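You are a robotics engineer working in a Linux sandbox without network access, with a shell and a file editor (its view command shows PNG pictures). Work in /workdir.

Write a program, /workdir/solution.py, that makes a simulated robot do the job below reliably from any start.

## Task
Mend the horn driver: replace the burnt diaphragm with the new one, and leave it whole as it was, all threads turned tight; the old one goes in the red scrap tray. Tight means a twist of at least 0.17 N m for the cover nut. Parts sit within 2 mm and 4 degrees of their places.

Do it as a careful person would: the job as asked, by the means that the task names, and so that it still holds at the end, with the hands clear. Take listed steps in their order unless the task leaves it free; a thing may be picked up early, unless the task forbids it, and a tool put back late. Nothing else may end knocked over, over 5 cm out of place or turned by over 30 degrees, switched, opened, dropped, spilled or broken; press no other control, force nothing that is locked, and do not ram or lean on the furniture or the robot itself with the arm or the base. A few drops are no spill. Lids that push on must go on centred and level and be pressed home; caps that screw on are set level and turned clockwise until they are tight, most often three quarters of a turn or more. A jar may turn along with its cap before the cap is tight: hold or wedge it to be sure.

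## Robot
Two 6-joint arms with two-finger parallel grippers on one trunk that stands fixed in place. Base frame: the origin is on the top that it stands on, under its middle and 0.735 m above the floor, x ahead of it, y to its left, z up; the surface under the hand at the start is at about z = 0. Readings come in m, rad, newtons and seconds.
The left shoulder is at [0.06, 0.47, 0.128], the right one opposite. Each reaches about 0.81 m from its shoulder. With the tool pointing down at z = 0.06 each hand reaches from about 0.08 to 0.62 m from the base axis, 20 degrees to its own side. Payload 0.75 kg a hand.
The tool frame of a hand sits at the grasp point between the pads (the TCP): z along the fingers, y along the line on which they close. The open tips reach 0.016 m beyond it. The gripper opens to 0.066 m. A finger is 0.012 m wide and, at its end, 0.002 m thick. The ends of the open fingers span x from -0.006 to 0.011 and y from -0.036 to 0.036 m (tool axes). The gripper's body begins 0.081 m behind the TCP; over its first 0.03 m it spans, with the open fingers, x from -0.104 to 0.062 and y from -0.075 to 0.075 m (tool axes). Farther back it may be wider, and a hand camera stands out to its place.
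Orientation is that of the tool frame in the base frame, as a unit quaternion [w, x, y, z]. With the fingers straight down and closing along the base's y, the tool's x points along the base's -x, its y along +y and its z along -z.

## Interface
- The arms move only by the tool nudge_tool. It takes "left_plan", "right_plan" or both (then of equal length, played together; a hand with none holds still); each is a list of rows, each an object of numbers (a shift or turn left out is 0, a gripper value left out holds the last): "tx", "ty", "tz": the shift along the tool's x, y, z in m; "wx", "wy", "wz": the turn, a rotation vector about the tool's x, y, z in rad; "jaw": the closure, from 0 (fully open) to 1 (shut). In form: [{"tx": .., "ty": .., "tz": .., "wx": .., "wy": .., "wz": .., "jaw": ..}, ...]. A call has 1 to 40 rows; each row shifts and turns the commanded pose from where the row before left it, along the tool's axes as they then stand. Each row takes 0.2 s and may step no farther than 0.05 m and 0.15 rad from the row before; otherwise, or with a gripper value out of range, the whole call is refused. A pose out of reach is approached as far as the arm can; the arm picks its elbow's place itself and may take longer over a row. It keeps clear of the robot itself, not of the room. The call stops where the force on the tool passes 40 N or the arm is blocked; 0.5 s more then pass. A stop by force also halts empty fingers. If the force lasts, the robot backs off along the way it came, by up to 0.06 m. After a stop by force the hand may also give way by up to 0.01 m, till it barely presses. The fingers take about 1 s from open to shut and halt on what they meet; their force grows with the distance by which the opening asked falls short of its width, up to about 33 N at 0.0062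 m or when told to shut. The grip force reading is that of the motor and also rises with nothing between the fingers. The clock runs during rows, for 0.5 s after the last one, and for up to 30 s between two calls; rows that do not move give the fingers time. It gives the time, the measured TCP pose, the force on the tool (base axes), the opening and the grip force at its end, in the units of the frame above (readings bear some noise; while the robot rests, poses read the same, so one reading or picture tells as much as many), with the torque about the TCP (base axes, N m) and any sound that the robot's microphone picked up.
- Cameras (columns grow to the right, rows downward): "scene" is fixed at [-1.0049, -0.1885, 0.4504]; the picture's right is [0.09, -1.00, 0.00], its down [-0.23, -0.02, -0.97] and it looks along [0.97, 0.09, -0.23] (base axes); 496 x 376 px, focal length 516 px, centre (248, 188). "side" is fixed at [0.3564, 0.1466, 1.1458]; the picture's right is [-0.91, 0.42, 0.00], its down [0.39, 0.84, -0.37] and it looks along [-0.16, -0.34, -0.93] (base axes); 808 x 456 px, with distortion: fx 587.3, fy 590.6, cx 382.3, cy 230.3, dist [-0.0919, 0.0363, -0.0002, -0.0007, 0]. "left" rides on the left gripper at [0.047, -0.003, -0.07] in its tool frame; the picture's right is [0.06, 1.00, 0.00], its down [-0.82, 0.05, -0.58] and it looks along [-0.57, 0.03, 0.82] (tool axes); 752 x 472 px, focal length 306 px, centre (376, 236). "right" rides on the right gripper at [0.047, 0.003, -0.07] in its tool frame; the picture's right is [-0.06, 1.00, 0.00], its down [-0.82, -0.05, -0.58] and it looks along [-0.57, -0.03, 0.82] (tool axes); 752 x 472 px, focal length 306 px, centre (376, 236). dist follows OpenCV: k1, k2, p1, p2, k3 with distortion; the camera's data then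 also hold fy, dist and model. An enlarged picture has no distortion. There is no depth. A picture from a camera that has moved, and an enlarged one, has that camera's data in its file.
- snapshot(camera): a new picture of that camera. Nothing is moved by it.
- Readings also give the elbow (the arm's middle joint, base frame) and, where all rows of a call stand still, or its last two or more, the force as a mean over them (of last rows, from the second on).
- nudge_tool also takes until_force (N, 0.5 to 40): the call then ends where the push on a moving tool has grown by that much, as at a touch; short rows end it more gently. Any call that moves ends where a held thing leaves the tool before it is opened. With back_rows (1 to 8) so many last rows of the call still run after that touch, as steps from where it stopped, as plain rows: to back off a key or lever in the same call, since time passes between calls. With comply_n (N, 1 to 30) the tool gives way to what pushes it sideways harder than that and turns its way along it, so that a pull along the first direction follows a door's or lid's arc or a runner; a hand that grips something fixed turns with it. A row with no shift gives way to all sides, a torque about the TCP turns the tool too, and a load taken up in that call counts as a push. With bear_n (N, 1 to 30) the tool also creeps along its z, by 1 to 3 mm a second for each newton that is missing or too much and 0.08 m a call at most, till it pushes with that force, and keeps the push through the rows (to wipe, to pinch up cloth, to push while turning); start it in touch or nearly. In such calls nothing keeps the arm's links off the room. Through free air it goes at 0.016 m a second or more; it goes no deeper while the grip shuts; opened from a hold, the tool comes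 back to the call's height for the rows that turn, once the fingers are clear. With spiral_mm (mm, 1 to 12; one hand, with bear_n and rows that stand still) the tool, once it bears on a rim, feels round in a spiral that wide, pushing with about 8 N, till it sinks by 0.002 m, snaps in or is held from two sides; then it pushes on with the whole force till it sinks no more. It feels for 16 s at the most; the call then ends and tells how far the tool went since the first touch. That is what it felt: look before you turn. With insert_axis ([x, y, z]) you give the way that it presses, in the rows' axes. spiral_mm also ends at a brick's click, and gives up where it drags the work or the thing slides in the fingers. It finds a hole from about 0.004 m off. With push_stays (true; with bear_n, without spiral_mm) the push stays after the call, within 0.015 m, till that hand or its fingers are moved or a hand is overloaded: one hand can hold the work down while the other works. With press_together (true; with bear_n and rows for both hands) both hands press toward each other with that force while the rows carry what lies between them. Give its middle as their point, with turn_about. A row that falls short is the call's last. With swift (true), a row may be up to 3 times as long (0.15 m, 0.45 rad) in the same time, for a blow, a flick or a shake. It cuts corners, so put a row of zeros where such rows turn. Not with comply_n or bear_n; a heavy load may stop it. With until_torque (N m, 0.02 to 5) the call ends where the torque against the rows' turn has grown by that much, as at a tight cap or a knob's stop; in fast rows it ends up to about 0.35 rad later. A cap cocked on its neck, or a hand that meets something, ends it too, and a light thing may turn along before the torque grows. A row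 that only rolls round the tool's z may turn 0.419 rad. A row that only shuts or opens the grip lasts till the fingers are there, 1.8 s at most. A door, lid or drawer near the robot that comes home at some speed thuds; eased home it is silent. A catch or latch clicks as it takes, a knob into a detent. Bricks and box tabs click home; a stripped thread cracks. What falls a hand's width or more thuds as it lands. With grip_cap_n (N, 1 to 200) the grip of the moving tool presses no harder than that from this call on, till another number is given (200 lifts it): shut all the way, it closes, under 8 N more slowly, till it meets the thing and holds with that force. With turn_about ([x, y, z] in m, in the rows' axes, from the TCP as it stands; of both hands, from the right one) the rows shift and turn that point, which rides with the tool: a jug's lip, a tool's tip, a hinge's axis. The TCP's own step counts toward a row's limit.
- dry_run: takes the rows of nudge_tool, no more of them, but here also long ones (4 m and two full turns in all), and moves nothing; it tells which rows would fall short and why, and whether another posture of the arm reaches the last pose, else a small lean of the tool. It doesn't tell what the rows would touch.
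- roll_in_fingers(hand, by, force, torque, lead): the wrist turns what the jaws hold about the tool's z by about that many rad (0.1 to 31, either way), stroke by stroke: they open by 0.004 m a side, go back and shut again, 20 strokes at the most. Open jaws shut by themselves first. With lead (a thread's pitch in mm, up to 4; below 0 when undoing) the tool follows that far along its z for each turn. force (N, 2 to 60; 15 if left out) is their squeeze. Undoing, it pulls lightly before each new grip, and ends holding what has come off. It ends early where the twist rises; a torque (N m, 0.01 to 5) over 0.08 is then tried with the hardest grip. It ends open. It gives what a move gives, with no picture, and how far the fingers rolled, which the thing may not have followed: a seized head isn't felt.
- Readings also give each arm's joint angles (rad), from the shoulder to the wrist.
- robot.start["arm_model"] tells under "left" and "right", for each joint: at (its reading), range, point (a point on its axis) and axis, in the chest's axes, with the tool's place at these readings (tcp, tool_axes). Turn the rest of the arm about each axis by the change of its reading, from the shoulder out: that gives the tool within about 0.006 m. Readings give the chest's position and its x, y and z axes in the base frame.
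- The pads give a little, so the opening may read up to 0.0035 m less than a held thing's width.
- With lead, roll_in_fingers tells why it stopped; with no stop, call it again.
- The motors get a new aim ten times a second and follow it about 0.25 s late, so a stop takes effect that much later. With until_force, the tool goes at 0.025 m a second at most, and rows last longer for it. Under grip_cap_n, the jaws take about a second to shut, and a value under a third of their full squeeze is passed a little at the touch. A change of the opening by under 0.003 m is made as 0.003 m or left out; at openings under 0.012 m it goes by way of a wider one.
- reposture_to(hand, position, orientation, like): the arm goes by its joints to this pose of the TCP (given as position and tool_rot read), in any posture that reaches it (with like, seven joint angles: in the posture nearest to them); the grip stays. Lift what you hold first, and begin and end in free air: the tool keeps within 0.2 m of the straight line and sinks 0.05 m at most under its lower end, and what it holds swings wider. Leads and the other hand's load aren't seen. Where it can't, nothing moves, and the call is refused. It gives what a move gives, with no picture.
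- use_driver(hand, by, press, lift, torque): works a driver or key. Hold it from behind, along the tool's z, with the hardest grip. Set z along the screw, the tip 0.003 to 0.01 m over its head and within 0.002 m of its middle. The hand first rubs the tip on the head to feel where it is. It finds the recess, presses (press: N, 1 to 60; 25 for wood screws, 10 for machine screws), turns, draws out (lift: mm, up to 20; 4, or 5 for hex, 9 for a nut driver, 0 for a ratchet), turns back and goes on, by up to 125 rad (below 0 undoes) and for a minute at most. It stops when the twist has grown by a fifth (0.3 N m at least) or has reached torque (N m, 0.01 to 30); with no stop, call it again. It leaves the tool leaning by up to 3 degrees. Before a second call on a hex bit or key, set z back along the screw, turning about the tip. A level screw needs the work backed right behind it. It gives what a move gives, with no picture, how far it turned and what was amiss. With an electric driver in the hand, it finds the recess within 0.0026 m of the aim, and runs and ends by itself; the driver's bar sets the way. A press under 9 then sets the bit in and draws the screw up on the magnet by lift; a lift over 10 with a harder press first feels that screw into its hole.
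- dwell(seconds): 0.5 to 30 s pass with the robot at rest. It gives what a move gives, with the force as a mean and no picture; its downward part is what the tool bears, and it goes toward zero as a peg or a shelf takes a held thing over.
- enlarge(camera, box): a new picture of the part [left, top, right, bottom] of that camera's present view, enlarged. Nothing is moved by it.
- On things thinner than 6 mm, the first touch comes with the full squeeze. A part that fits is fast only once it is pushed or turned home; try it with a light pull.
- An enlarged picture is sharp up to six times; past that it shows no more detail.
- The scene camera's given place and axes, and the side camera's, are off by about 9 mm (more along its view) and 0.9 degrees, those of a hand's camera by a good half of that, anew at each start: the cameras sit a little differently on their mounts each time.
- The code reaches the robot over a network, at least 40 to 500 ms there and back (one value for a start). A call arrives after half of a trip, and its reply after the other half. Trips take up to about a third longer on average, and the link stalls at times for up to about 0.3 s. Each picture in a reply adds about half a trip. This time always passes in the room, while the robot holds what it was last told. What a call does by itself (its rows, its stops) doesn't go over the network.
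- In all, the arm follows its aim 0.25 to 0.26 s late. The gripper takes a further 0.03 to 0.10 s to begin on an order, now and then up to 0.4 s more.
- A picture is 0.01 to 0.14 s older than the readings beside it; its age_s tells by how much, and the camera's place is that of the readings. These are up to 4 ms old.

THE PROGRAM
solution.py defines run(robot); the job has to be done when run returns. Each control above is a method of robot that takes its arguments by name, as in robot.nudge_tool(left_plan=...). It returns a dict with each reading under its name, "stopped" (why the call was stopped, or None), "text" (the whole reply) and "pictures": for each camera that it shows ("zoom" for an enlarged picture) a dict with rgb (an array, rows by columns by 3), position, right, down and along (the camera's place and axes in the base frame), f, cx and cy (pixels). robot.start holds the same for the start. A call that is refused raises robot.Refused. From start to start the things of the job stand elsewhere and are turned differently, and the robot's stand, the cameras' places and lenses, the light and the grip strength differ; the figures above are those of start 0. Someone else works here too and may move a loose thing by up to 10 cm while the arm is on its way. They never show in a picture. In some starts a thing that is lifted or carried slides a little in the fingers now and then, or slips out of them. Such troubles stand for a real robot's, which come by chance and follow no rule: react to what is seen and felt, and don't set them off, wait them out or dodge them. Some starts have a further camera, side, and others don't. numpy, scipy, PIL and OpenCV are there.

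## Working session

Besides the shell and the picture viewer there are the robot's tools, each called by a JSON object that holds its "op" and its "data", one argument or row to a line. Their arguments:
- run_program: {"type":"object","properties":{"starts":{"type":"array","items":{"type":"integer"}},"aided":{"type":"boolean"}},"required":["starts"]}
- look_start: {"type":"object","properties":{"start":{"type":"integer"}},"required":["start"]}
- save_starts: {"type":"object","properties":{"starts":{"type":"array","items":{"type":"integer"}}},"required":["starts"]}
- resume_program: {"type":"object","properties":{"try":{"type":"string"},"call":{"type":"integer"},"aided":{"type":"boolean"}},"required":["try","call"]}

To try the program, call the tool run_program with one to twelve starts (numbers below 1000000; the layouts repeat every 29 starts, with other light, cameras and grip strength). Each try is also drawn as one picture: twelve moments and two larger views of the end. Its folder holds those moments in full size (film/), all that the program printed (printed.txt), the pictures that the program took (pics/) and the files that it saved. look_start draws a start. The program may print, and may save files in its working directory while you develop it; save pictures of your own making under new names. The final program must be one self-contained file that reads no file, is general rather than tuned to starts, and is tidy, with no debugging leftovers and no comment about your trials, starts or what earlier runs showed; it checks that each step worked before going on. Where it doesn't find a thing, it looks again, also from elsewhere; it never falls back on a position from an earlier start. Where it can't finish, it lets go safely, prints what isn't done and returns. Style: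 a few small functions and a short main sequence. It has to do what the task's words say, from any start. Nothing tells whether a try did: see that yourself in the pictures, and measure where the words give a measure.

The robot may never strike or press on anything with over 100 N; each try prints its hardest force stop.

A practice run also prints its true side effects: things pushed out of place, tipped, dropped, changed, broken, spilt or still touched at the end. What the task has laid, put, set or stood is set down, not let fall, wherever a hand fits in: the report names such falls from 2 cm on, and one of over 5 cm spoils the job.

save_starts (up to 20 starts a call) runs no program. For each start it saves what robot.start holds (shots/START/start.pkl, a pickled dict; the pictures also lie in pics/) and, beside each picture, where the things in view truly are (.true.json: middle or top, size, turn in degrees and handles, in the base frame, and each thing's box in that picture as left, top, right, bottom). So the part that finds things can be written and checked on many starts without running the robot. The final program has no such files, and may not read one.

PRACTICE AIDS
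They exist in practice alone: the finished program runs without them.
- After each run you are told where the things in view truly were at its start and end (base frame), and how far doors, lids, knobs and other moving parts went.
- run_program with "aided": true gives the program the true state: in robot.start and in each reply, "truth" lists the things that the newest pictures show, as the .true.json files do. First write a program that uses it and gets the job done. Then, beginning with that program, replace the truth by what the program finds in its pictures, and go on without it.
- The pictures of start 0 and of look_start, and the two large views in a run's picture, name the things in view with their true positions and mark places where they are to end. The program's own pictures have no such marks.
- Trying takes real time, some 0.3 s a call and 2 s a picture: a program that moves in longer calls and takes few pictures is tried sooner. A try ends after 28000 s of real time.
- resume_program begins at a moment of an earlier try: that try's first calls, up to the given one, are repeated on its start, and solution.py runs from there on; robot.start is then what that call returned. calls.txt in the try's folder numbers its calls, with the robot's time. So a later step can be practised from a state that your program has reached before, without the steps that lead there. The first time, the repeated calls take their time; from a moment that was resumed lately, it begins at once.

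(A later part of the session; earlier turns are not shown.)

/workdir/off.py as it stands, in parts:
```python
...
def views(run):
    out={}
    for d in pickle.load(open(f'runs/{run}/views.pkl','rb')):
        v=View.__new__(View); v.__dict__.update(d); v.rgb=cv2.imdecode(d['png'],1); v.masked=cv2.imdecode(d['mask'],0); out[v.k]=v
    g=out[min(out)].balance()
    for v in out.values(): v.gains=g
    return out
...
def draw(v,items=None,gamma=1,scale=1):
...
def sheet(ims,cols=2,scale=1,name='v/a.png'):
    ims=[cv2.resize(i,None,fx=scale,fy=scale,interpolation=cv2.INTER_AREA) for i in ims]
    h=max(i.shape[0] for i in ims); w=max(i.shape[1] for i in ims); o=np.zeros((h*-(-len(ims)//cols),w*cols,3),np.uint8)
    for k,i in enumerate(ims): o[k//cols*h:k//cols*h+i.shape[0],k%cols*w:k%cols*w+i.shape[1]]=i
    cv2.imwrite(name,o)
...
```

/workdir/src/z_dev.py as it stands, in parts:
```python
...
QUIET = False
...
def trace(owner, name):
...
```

```bash
cd /workdir && cat > /tmp/tr.sh <<'E'
#!/bin/bash
# run step nlines
awk "/^===== $2 /{f=1} /^===== $(($2+1)) /{f=0} f" runs/$1/trace.txt | awk '/^DROP/{g=1} g' | grep -vE "dry_run|^  File|^    [a-z~^ ]+[^0-9]*$|sight_driver" | awk '!/sighting/ || /0\.[6-9][0-9]* tilt| 1.0 tilt/' | sed -E 's/ +/ /g' | cut -c1-140 | head -${3:-40}
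E
chmod +x /tmp/tr.sh; /tmp/tr.sh 027_start224 2 30; echo; /tmp/tr.sh 027_start228 2 22; echo; /tmp/tr.sh 027_start223 4 22
```

```text
DROP second nut 183 t 479.2 share 0.85 [ 225.45 -275.36 130.2 ]
183 travel RAISED Mishap('dropped') t 479.2 [ 225.45 -275.36 130.2 ] yaw 163 lean 1 F [3.7, 3.2, 0.8] gap 0.0
183 set_down RAISED Mishap('dropped') t 479.2 [ 225.45 -275.36 130.2 ] yaw 163 lean 1 F [3.7, 3.2, 0.8] gap 0.0
dropped
 185 sees NUT 15 0.25 [ 2.31 -8.94 -5.59] mm [ 0.54 1.09 -11.88] deg at [ 252.18 -194.43 67.07]
199 travel t 506.0 [ 291.05 -297.01 179.96] yaw 163 lean 1 F [-3.5, -1.7, -1.8] gap 0.0661
 sighting 200 second nut 0.81 tilt 92 [215, -280, 10]
202 find second nut t 506.0 [ 292.38 -300.85 177.98] yaw 163 lean 1 F [-3.5, -1.7, -1.8] gap 0.0661
202 recover second nut t 506.0 [ 292.38 -300.85 177.98] yaw 163 lean 1 F [-3.5, -1.7, -1.8] gap 0.0661
207 travel t 519.2 [ 217.58 -280.25 60.78] yaw 132 lean 0 F [0.2, 1.3, 1.9] gap 0.0361
 208 sees NUT 20 0.64 [ 3.85 -5.58 -0.21] mm [ 9.44 -12.23 -0.48] deg at [ 214.57 -280.79 9.79]
 210 sees NUT 5 0.75 [ 0.44 0.84 -0.95] mm [ 7.73 -9.28 -0.27] deg at [ 215.01 -279.95 8.84]
 215 sees NUT 4 0.77 [-0.16 -0.3 -1.03] mm [ 0.06 -0.26 0.12] deg at [ 214.85 -280.24 7.81]
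215 reach_for second nut t 526.5 [ 220.58 -287.35 19.08] yaw 132 lean 0 F [0.9, 1.0, -2.0] gap 0.0361
216 grip second nut t 528.0 [ 220.58 -287.05 19.38] yaw 132 lean 0 F [1.0, 0.2, -0.8] gap 0.0221
 218 check_grasp NUT 4 1.0 [-0.32 0.12 -0.09] mm [ 0.26 -0.55 -0.38] deg at [ 214.37 -279.44 27.34]
the second nut sits askew in the fingers
225 travel t 542.2 [ 225.38 -289.75 52.98] yaw 177 lean 37 F [-0.8, -0.3, 2.7] gap 0.0221
 226 check_grasp NUT 4 0.87 [ 0.08 -0.1 -0.69] mm [-0.02 -0.05 0.11] deg at [ 225.24 -290.11 37.44]
 229 check_grasp NUT 4 0.31 [-0.88 -0.09 5.95] mm [-0.07 1.39 -0.26] deg at [ 227.08 -287.11 6.7 ]
 229 check_grasp NUT 10 0.93 [-3.26 0.27 2.91] mm [ 1.49 22.32 -0.03] deg at [ 219.76 -286.52 4.21]
 232 sees NUT 10 0.24 [-11.68 -3.56 -0.97] mm [-9.57 -0.52 -7.88] deg at [ 208.08 -290.09 3.24]
232 set_down RAISED Mishap('the second nut did not stay as it was put') t 552.9 [ 183.48 -293.45 36.98] yaw 176 lean 36 F [0.2, 0.5, -4.2] g
232 recover RAISED Mishap('the second nut did not stay as it was put') t 552.9 [ 183.48 -293.45 36.98] yaw 176 lean 36 F [0.2, 0.5, -4.2] ga
the second nut did not stay as it was put
 234 sees NUT 15 0.27 [-13.89 -3.16 -2.87] mm [-10.83 1.07 -10.22] deg at [ 205.87 -289.68 1.35]
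 sighting 237 second nut 1.0 tilt 12 [199, -277, 6]
238 find second nut t 557.8 [ 177.85 -289.92 150.95] yaw 177 lean 2 F [-1.1, -1.0, -2.6] gap 0.0661
238 recover second nut t 557.8 [ 177.85 -289.92 150.95] yaw 177 lean 2 F [-1.1, -1.0, -2.6] gap 0.0661
243 travel t 569.0 [ 200.05 -276.62 57.65] yaw -169 lean 1 F [-0.3, 0.2, 3.0] gap 0.0361

DROP second nut 291 t 662.7 share 0.13 [ 187.46 -102.62 132.06]
291 travel RAISED Mishap('dropped') t 662.7 [ 187.46 -102.62 132.06] yaw 164 lean 1 F [-0.8, -0.8, -0.6] gap 0.0
291 set_down RAISED Mishap('dropped') t 662.7 [ 187.46 -102.62 132.06] yaw 164 lean 1 F [-0.8, -0.8, -0.6] gap 0.0
dropped
 293 sees NUT 15 0.3 [ 2.36 -0.85 -8.38] mm [-1.08 0.99 2.92] deg at [ 175.17 -104.56 64.01]
308 travel t 693.0 [ 255.31 -121.2 181.97] yaw 164 lean 1 F [-3.3, -5.7, -2.0] gap 0.066
 sighting 309 second nut 1.0 tilt 15 [245, -103, 3]
311 find second nut t 693.0 [ 255.29 -121.84 180.17] yaw 164 lean 1 F [-3.3, -5.7, -2.0] gap 0.066
311 recover second nut t 693.0 [ 255.29 -121.84 180.17] yaw 164 lean 1 F [-3.3, -5.7, -2.0] gap 0.066
316 travel t 710.1 [ 245.09 -100.54 56.37] yaw 152 lean 1 F [1.2, 1.0, 2.0] gap 0.036
 317 sees NUT 20 0.73 [ 1.35 -0.25 0.11] mm [ 0.77 0.54 -0.05] deg at [ 245.46 -102.01 -3.05]
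 319 sees NUT 5 0.51 [-1.13 0.31 -1.06] mm [0.07 0.21 0.1 ] deg at [ 244.34 -101.7 -4.12]
 sighting 322 second nut 1.0 tilt 12 [246, -104, 4]
323 find second nut t 715.2 [ 247.36 -102.05 147.48] yaw 153 lean 0 F [1.1, 2.1, -3.3] gap 0.066
328 travel t 729.6 [ 247.36 -102.45 57.78] yaw 152 lean 1 F [-0.4, -1.6, 1.0] gap 0.036
 329 sees NUT 20 0.66 [ 0.21 1.05 -0.63] mm [-0.07 0.62 0.05] deg at [ 245.55 -101.64 -3.26]
 331 sees NUT 5 0.58 [ 0.67 -1.08 1.16] mm [-2.73 -2.03 -0.11] deg at [ 246.23 -102.72 -2.1 ]
 sighting 334 second nut 1.0 tilt 12 [246, -103, 5]
336 find second nut t 734.9 [247.4 -98.69 152.07] yaw 152 lean 0 F [2.9, 6.9, 0.9] gap 0.066
341 travel t 750.1 [ 246.8 -100.79 60.57] yaw 153 lean 0 F [0.3, 0.7, 1.6] gap 0.036
 342 sees NUT 20 0.7 [-0.34 -0.03 -1.42] mm [-0.2 0.73 0.3 ] deg at [ 245.16 -101.84 -2.57]
 344 sees NUT 5 0.58 [ 0.84 -0.85 0.64] mm [-2.09 -1.74 0.25] deg at [ 246. -102.69 -1.93]

DROP burnt diaphragm 511 t 744.8 share 0.57 [ 227.73 -145.65 129.23]
511 travel RAISED Mishap('dropped') t 744.8 [ 227.73 -145.65 129.23] yaw 7 lean 4 F [1.5, 5.5, 0.4] gap 0.0
dropped
 513 sees DIAPHRAGM 15 0.09 [23.25 8.9 2.79] mm [ 0.01 0.21 -0. ] deg at [164.85 -52.04 55.46]
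 sighting 516 burnt diaphragm 0.92 tilt 178 [210, -142, 10]
517 find burnt diaphragm t 748.7 [ 225.37 -144.84 152.25] yaw 8 lean 1 F [-1.2, -1.5, -3.7] gap 0.0659
517 recover burnt diaphragm t 748.7 [ 225.37 -144.84 152.25] yaw 8 lean 1 F [-1.2, -1.5, -3.7] gap 0.0659
524 travel t 765.9 [ 236.17 -167.14 49.75] yaw 133 lean 47 F [-3.5, -3.0, 0.5] gap 0.0619
 525 sees DIAPHRAGM 20 0.2 [13.66 9.63 -1.9 ] mm [ 2.26 0.19 -0.05] deg at [ 223.93 -132.08 19.48]
 sighting 529 burnt diaphragm 0.82 tilt 178 [210, -140, 11]
530 find burnt diaphragm t 770.9 [ 236.54 -168.12 148.31] yaw 133 lean 0 F [3.3, 6.1, 1.8] gap 0.0659
535 travel t 783.5 [ 236.74 -165.42 48.71] yaw 137 lean 47 F [-3.9, -3.6, 1.8] gap 0.0619
 536 sees DIAPHRAGM 20 0.35 [ -2.5 -13.29 -9.11] mm [ 1.03 -1.13 -0.04] deg at [ 207.94 -153.56 12.9 ]
 sighting 540 burnt diaphragm 0.75 tilt 177 [210, -140, 11]
541 find burnt diaphragm t 788.4 [ 237.25 -165.76 150.66] yaw 136 lean 1 F [3.1, 5.8, -0.2] gap 0.0659
546 travel t 799.6 [ 235.65 -163.66 49.76] yaw 137 lean 47 F [-3.5, -1.9, 0.8] gap 0.0619
 547 sees DIAPHRAGM 20 0.23 [21.11 4.69 0.27] mm [ 1.25 -2.03 -0.11] deg at [ 231.18 -136.13 22.37]
 sighting 551 burnt diaphragm 0.87 tilt 178 [211, -140, 11]
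552 find burnt diaphragm t 803.9 [ 236.21 -163.62 148.77] yaw 137 lean 1 F [3.4, 6.1, 0.4] gap 0.0659
557 travel t 815.5 [ 237.41 -165.52 49.87] yaw 137 lean 47 F [-4.0, -3.3, 0.9] gap 0.0619
 558 sees DIAPHRAGM 20 0.35 [ -1.67 -13.65 -7.61] mm [ 1.33 -1.15 -0.03] deg at [ 209.06 -154.2 14.05]
 sighting 562 burnt diaphragm 0.8 tilt 177 [210, -140, 11]
```

```bash
cd /workdir && export OMP_NUM_THREADS=1 && cat > /tmp/mv.py <<'E'
exec(open('off.py').read()); QUIET=True
cols=int(sys.argv[1]); ims=[]; cache={}
for a in sys.argv[2:]:
    run,ks=a.split(':'); V=cache.setdefault(run,None) or views(run); cache[run]=V
    for k in ks.split(','): ims.append(draw(V[min(V,key=lambda x:abs(x-int(k)))],gamma=0.8))
sheet(ims,cols,min(1,2.0/cols))
E
python3 /tmp/mv.py 2 027_start228:309,317,319,322 027_start223:516,525
```

```text
(no output)
```

View /workdir/v/a.png

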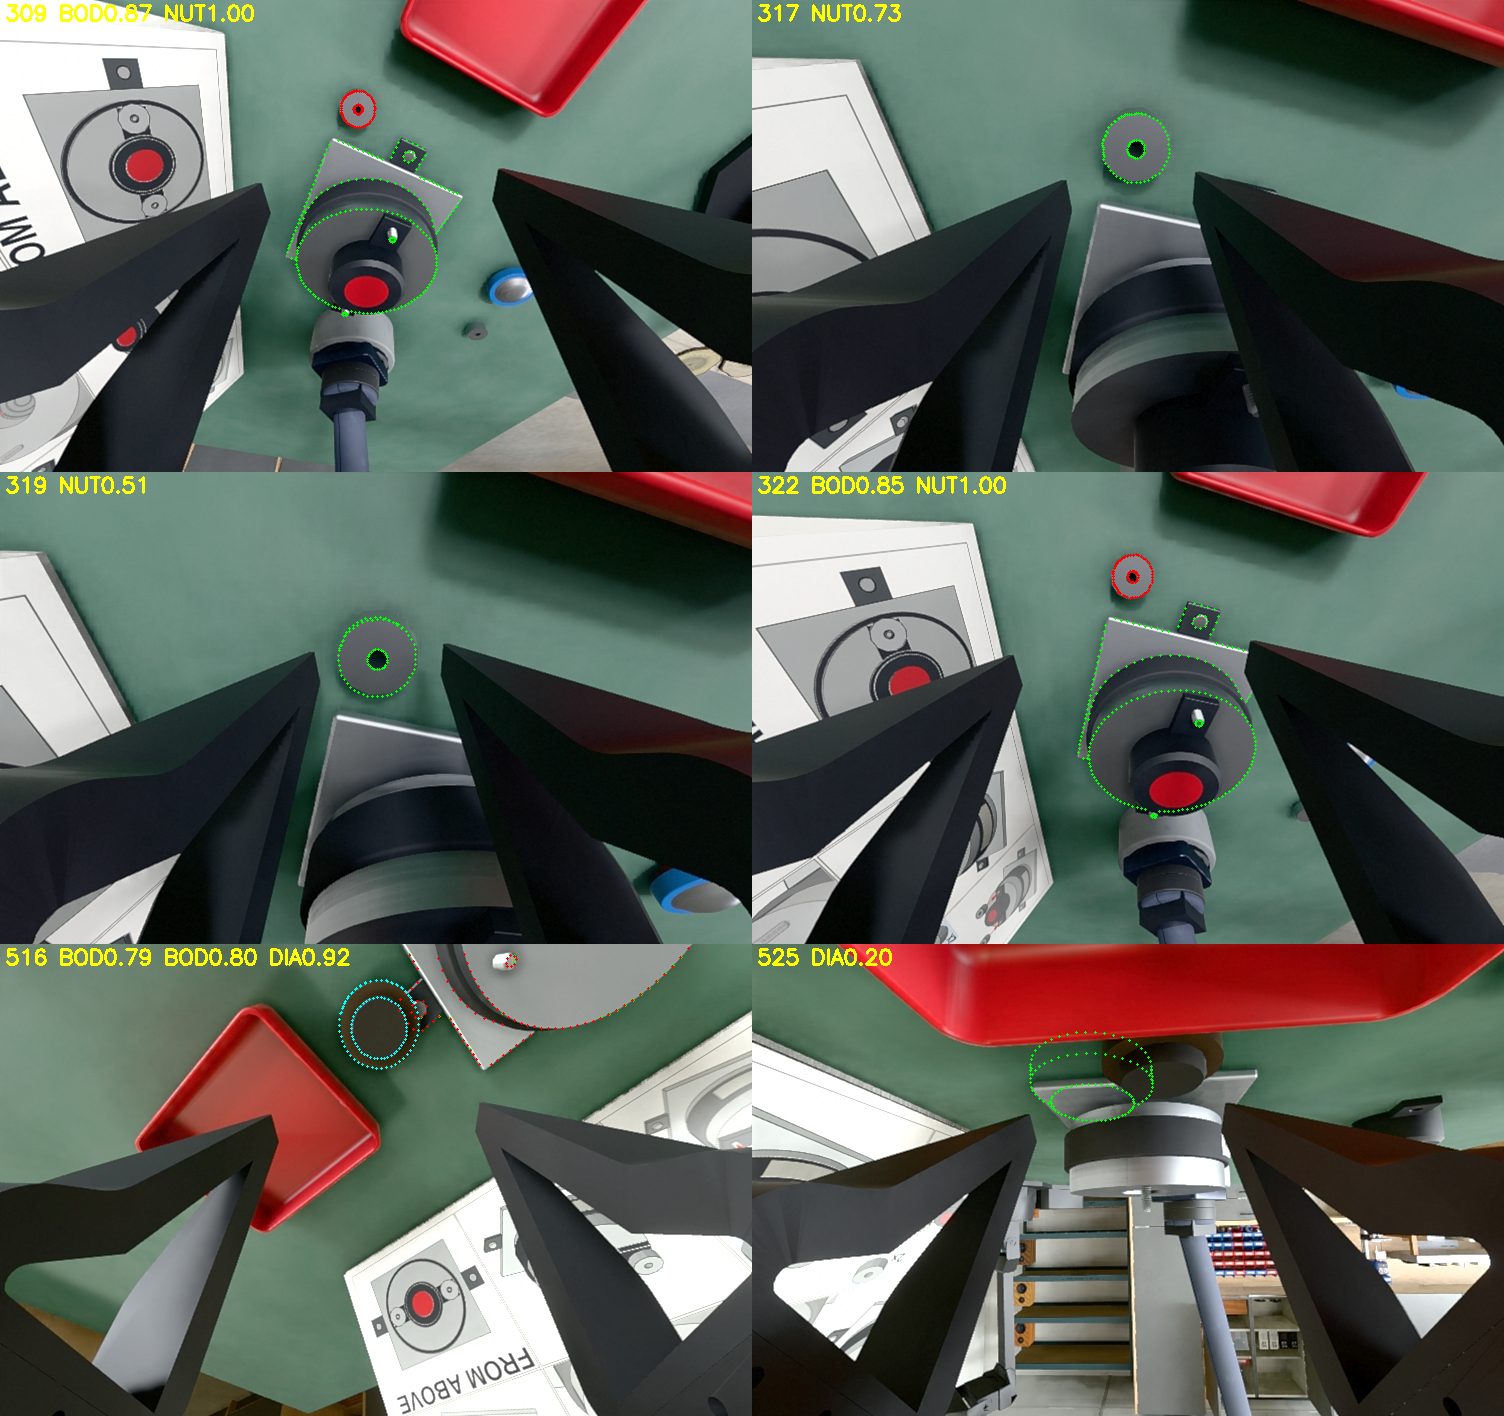

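```bash
cd /workdir && /tmp/tr.sh 027_start220 2 24; echo; /tmp/tr.sh 027_start230 2 42
```

```text
DROP second nut 164 t 511.3 share 0.16 [ 245.63 -180.97 133.15]
164 travel RAISED Mishap('dropped') t 511.3 [ 245.63 -180.97 133.15] yaw 165 lean 1 F [2.4, 4.1, -0.1] gap 0.0
164 set_down RAISED Mishap('dropped') t 511.3 [ 245.63 -180.97 133.15] yaw 165 lean 1 F [2.4, 4.1, -0.1] gap 0.0
dropped
 166 sees NUT 15 0.26 [ 6.29 -3.53 3.45] mm [ 0.66 0.1 -12.06] deg at [ 250.55 -176.91 75.84]
 sighting 169 second nut 0.96 tilt 180 [262, -144, 65]
171 find second nut t 517.2 [ 245.11 -182.46 151.25] yaw 165 lean 0 F [-0.6, -0.9, -3.0] gap 0.066
171 recover second nut t 517.2 [ 245.11 -182.46 151.25] yaw 165 lean 0 F [-0.6, -0.9, -3.0] gap 0.066
177 travel t 538.8 [ 233.91 -141.66 109.35] yaw 178 lean 38 F [0.2, -5.4, 0.3] gap 0.036
 178 sees NUT 20 0.86 [0.36 0.97 1.64] mm [-0.77 -0.6 -0.04] deg at [ 262.48 -142.64 73.61]
 180 sees NUT 5 0.73 [ 0.06 -0. -0.47] mm [-0.7 -1.81 0.02] deg at [ 262.54 -142.64 73.15]
185 reach_for RAISED Mishap('the driver is not to be seen under the hand') t 549.5 [ 256.13 -142.46 76.7 ] yaw 178 lean 37 F [1.2, 5.0, -2.4
the driver is not to be seen under the hand
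187 recover RAISED Mishap('the driver is not to be seen under the hand') t 551.7 [ 256.03 -142.56 76.9 ] yaw 178 lean 37 F [0.7, 5.6, -2.8] 
the driver is not to be seen under the hand
189 recover RAISED Mishap('the driver is not to be seen under the hand') t 554.0 [ 256.03 -142.66 77.1 ] yaw 178 lean 37 F [1.5, 3.6, -2.0] 
the driver is not to be seen under the hand
191 recover RAISED Mishap('the driver is not to be seen under the hand') t 556.2 [ 255.83 -142.46 77.3 ] yaw 178 lean 37 F [-0.4, 2.6, -1.6]
the driver is not to be seen under the hand
193 recover RAISED Mishap('the driver is not to be seen under the hand') t 558.4 [ 255.83 -142.36 77.5 ] yaw 178 lean 37 F [0.3, 2.9, -1.3] 
the driver is not to be seen under the hand
195 recover RAISED Mishap('the driver is not to be seen under the hand') t 560.6 [ 255.83 -142.36 77.7 ] yaw 178 lean 37 F [0.9, 2.6, -1.3] 
the driver is not to be seen under the hand
197 recover RAISED Mishap('the driver is not to be seen under the hand') t 562.7 [ 255.93 -142.46 78. ] yaw 178 lean 37 F [-0.3, 3.0, -1.6] 

DROP second nut 166 t 411.8 share 0.14 [ 244.77 -185.97 132.15]
166 travel RAISED Mishap('dropped') t 411.8 [ 244.77 -185.97 132.15] yaw 163 lean 1 F [3.0, 4.9, 1.0] gap 0.0
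166 set_down RAISED Mishap('dropped') t 411.8 [ 244.77 -185.97 132.15] yaw 163 lean 1 F [3.0, 4.9, 1.0] gap 0.0
dropped
 168 sees NUT 15 0.35 [ 3.72 -2.86 -3.49] mm [-0.66 -0.3 3.07] deg at [ 247.34 -178.73 68.93]
182 travel t 439.6 [ 310.32 -208.84 181.44] yaw 162 lean 1 F [-3.6, -3.5, -3.1] gap 0.066
 sighting 183 second nut 0.76 tilt 90 [312, -163, 12]
187 find second nut t 439.6 [ 310.1 -208.97 180.85] yaw 162 lean 1 F [-3.6, -3.5, -3.1] gap 0.066
187 recover second nut t 439.6 [ 310.1 -208.97 180.85] yaw 162 lean 1 F [-3.6, -3.5, -3.1] gap 0.066
193 travel t 462.0 [ 301.5 -177.57 58.35] yaw 63 lean 25 F [3.9, 4.4, -1.7] gap 0.036
 194 sees NUT 20 0.68 [ 4.78 -0.85 0.38] mm [-0.43 -0.95 -0.93] deg at [ 313.87 -169.31 12. ]
 196 sees NUT 5 0.63 [-0.19 0.29 -0.61] mm [ 0.04 -0.21 -0.14] deg at [ 313.68 -169.01 11.4 ]
 201 sees NUT 4 0.62 [0.15 0.61 0.07] mm [-0.1 -0.39 -0.02] deg at [ 313.83 -168.41 11.46]
 ! 203 stopped in row 2 (right hand): the force on the tool passed its limit at 40 N (the readings are from after the stop); the commanded p
203 reach_for RAISED Mishap('the hand met something') t 471.5 [ 317.6 -166.57 23.35] yaw 62 lean 26 F [-2.9, -2.2, 2.9] gap 0.0361
the hand met something
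 205 sees NUT 15 0.61 [-0.04 -0.15 0.14] mm [ 0.06 -0.26 -0.16] deg at [ 313.78 -168.55 11.61]
205 recover second nut t 472.3 [ 317.6 -166.47 23.35] yaw 62 lean 26 F [-2.5, -1.5, 0.6] gap 0.0361
209 travel t 475.7 [ 308.3 -179.17 57.15] yaw 61 lean 25 F [2.9, 3.9, -2.0] gap 0.036
 210 sees NUT 20 0.67 [ 0.4 -0.3 0.44] mm [-0.09 -0.16 -0.15] deg at [ 314.18 -168.85 12.05]
 212 sees NUT 5 0.64 [-0.4 -0.18 -0.59] mm [ 0.08 0.22 -0.08] deg at [ 313.79 -169.03 11.46]
 ! 215 stopped in row 2 (right hand): the force on the tool passed its limit at 46 N (the readings are from after the stop); the commanded p
215 reach_for RAISED Mishap('the hand met something') t 481.7 [ 316.1 -167.27 24.05] yaw 61 lean 25 F [-2.0, -2.1, 0.9] gap 0.0361
the hand met something
 217 sees NUT 15 0.68 [0.03 0.49 0.35] mm [-0.09 -0.06 0.17] deg at [ 313.82 -168.53 11.81]
217 recover second nut t 482.5 [ 316.1 -167.27 24.15] yaw 61 lean 25 F [-1.8, -2.3, -0.4] gap 0.0361
221 travel t 485.9 [ 308. -179.87 56.85] yaw 61 lean 25 F [3.8, 4.0, -2.5] gap 0.036
 222 sees NUT 20 0.68 [ 0.34 -0.16 0. ] mm [-0.3 -0.19 -0.38] deg at [ 314.16 -168.69 11.82]
 224 sees NUT 5 0.57 [-0.06 -0.1 -0.38] mm [0.09 0. 0.34] deg at [ 314.1 -168.8 11.44]
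 sighting 227 second nut 0.79 tilt 90 [314, -159, 13]
232 find second nut t 491.1 [ 311.03 -174.22 157.64] yaw 60 lean 2 F [-3.3, -4.5, -1.6] gap 0.066
236 travel t 511.4 [ 304.23 -180.12 62.54] yaw 62 lean 25 F [2.9, 2.9, 0.1] gap 0.036
 237 sees NUT 20 0.91 [ 4.81 -1.52 0.3 ] mm [-0.08 -0.3 -1.09] deg at [ 321.97 -154.48 13.28]
 239 sees NUT 5 0.92 [-0.24 0.3 -0.94] mm [-0.06 -0.03 0.01] deg at [ 321.73 -154.18 12.34]
 244 sees NUT 4 0.88 [ 0.01 0.25 -0.3 ] mm [-0.14 -0.25 0.13] deg at [ 321.73 -153.92 12.04]
 ! 245 stopped in row 2 (right hand): the force on the tool passed its limit at 41 N (the readings are from after the stop); the commanded p
245 reach_for RAISED Mishap('the hand met something') t 519.9 [ 316.53 -166.32 24.14] yaw 62 lean 26 F [-2.5, -1.9, 1.8] gap 0.0361
the hand met something
 247 sees NUT 15 0.91 [-0.03 0.03 0.19] mm [ 0.03 -0.14 0.09] deg at [ 321.7 -153.89 12.23]
247 recover second nut t 520.7 [ 316.53 -166.22 24.24] yaw 62 lean 26 F [-2.2, -2.0, 0.8] gap 0.0361
251 travel t 523.9 [ 308.33 -180.62 57.04] yaw 61 lean 25 F [4.3, 4.2, -3.1] gap 0.036
 252 sees NUT 20 0.87 [ 0.53 -0.16 0.34] mm [-0.38 -0.19 -0.43] deg at [ 322.23 -154.05 12.57]
```

```bash
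cd /workdir && /tmp/tr.sh 027_start221 1 50 | grep -v "travel t"
```

```text
DROP first nut 75 t 208.6 share 0.29 [179.43 -78.12 136.23]
75 travel RAISED Mishap('dropped') t 208.6 [179.43 -78.12 136.23] yaw -17 lean 2 F [-1.2, -6.1, -2.0] gap 0.0
75 set_down RAISED Mishap('dropped') t 208.6 [179.43 -78.12 136.23] yaw -17 lean 2 F [-1.2, -6.1, -2.0] gap 0.0
dropped
 77 sees NUT 15 0.27 [ 1.46 -2.63 -17.54] mm [-0.77 -0.27 -0.2 ] deg at [ 179.58 -114.35 54.68]
 sighting 92 first nut 0.79 tilt 173 [117, -56, 6]
93 find first nut t 239.8 [114.57 -55.26 182.99] yaw -18 lean 1 F [-0.4, -0.7, -0.6] gap 0.066
93 recover first nut t 239.8 [114.57 -55.26 182.99] yaw -18 lean 1 F [-0.4, -0.7, -0.6] gap 0.066
 101 sees NUT 20 0.6 [-0.56 1.19 -1.22] mm [-0.02 4.72 -0.54] deg at [115.57 -54.27 10.74]
 103 sees NUT 5 0.73 [ 1.18 -0.02 0.8 ] mm [ 2.23 2.4 -0.56] deg at [116.75 -54.29 11.53]
 108 sees NUT 4 0.79 [ 0.47 -0.08 0.09] mm [ 1.35 1.68 -0.47] deg at [117.21 -54.37 11.62]
112 reach_for first nut t 274.2 [117.37 -46.06 22.09] yaw 80 lean 37 F [-1.6, -9.5, 31.0] gap 0.0357
113 grip RAISED Mishap('the first nut is not between the fingers') t 275.2 [109.37 -45.76 21.49] yaw 80 lean 38 F [-3.2, -5.8, 31.0] gap 0.0
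the first nut is not between the fingers
 115 sees NUT 15 0.73 [-6.21 0.07 0.56] mm [ 0.26 -0.58 -1.44] deg at [111.01 -54.3 12.18]
115 recover first nut t 276.4 [118.37 -46.76 21.89] yaw 79 lean 38 F [-0.7, -7.8, 31.7] gap 0.036
 125 sees NUT 20 0.83 [ 9.18 -1.96 3.54] mm [ 0.17 -4.86 -0.27] deg at [120.19 -56.26 15.72]
 128 sees NUT 5 0.88 [-0.12 0.83 0.34] mm [ 0.26 -0.91 -2.3 ] deg at [120.07 -55.43 16.06]
 131 sees NUT 4 0.87 [-0.5 -0.16 0.07] mm [ 0.42 -0.16 0.55] deg at [119.57 -55.58 16.13]
132 reach_for first nut t 294.0 [119.47 -59.96 23.39] yaw 77 lean 25 F [-0.3, 0.0, -1.2] gap 0.0364
133 grip first nut t 295.1 [119.17 -60.06 23.39] yaw 76 lean 25 F [0.1, 1.2, 0.0] gap 0.0231
 135 check_grasp NUT 4 0.84 [ 0.23 -0.02 0.12] mm [-0.2 -0.1 0.19] deg at [119.89 -56.65 33.92]
the first nut sits askew in the fingers
 143 check_grasp NUT 4 0.87 [ 0.11 0.13 -0.19] mm [ 0.7 1.5 -0.61] deg at [ 94.81 -108.36 48.06]
 146 check_grasp NUT 4 0.39 [-2.81 -2.31 1.76] mm [ 1.13 0.66 -15.18] deg at [ 79.4 -115.74 9.34]
 146 check_grasp NUT 10 0.74 [ 8.41 5.76 -4.48] mm [ 1.14 -3.74 3.74] deg at [ 92.33 -106.72 4.05]
 149 sees NUT 10 0.4 [ 5.59 0.03 -3.88] mm [-1.84 -1.11 2.86] deg at [ 97.92 -106.69 0.17]
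149 set_down RAISED Mishap('the first nut did not stay as it was put') t 325.1 [ 45.67 -144.26 31.19] yaw -148 lean 36 F [-1.0, 4.8, -3.4] g
149 recover RAISED Mishap('the first nut did not stay as it was put') t 325.1 [ 45.67 -144.26 31.19] yaw -148 lean 36 F [-1.0, 4.8, -3.4] ga
the first nut did not stay as it was put
 151 sees NUT 15 0.32 [ 3.97 -1.05 0.38] mm [-2.71 -1.22 2.05] deg at [ 96.3 -107.77 4.43]
 sighting 167 first nut 0.86 tilt 12 [81, -101, 0]
168 find first nut t 355.6 [ 103.15 -108.23 181.17] yaw -147 lean 1 F [-0.5, -5.1, -2.4] gap 0.066
168 recover first nut t 355.6 [ 103.15 -108.23 181.17] yaw -147 lean 1 F [-0.5, -5.1, -2.4] gap 0.066
 175 sees NUT 20 0.83 [ 7.24 -5.49 2.16] mm [ 0.7 -4.85 -2.58] deg at [ 86.66 -107.19 -4.54]
 177 sees NUT 5 0.88 [ 0.24 1.44 -0.46] mm [-0.88 -0.54 0.14] deg at [ 86.9 -105.75 -5.01]
 182 sees NUT 4 0.81 [ 0.17 -0.03 -0.82] mm [ 0.08 -1.07 0.01] deg at [ 87.08 -105.78 -5.83]
186 reach_for first nut t 382.8 [ 83.05 -107.33 14.97] yaw -137 lean 25 F [-7.2, -14.6, 19.8] gap 0.036
 ! 187 stopped in row 1 (right hand): the force on the tool passed its limit at 46 N (the readings are from after the stop); the commanded p
187 grip first nut t 383.8 [ 87.85 -108.83 14.47] yaw -138 lean 26 F [2.0, 3.5, 1.5] gap 0.0252
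 189 check_grasp NUT 4 0.28 [3.83 2.88 4.46] mm [0.75 0.45 8.91] deg at [ 90.07 -105.26 16.82]
 189 check_grasp NUT 10 0.88 [ 7.73 1.78 -17.44] mm [ 0.96 -11.18 -17.15] deg at [ 93.96 -106.36 -5.08]
the first nut sits askew in the fingers
```

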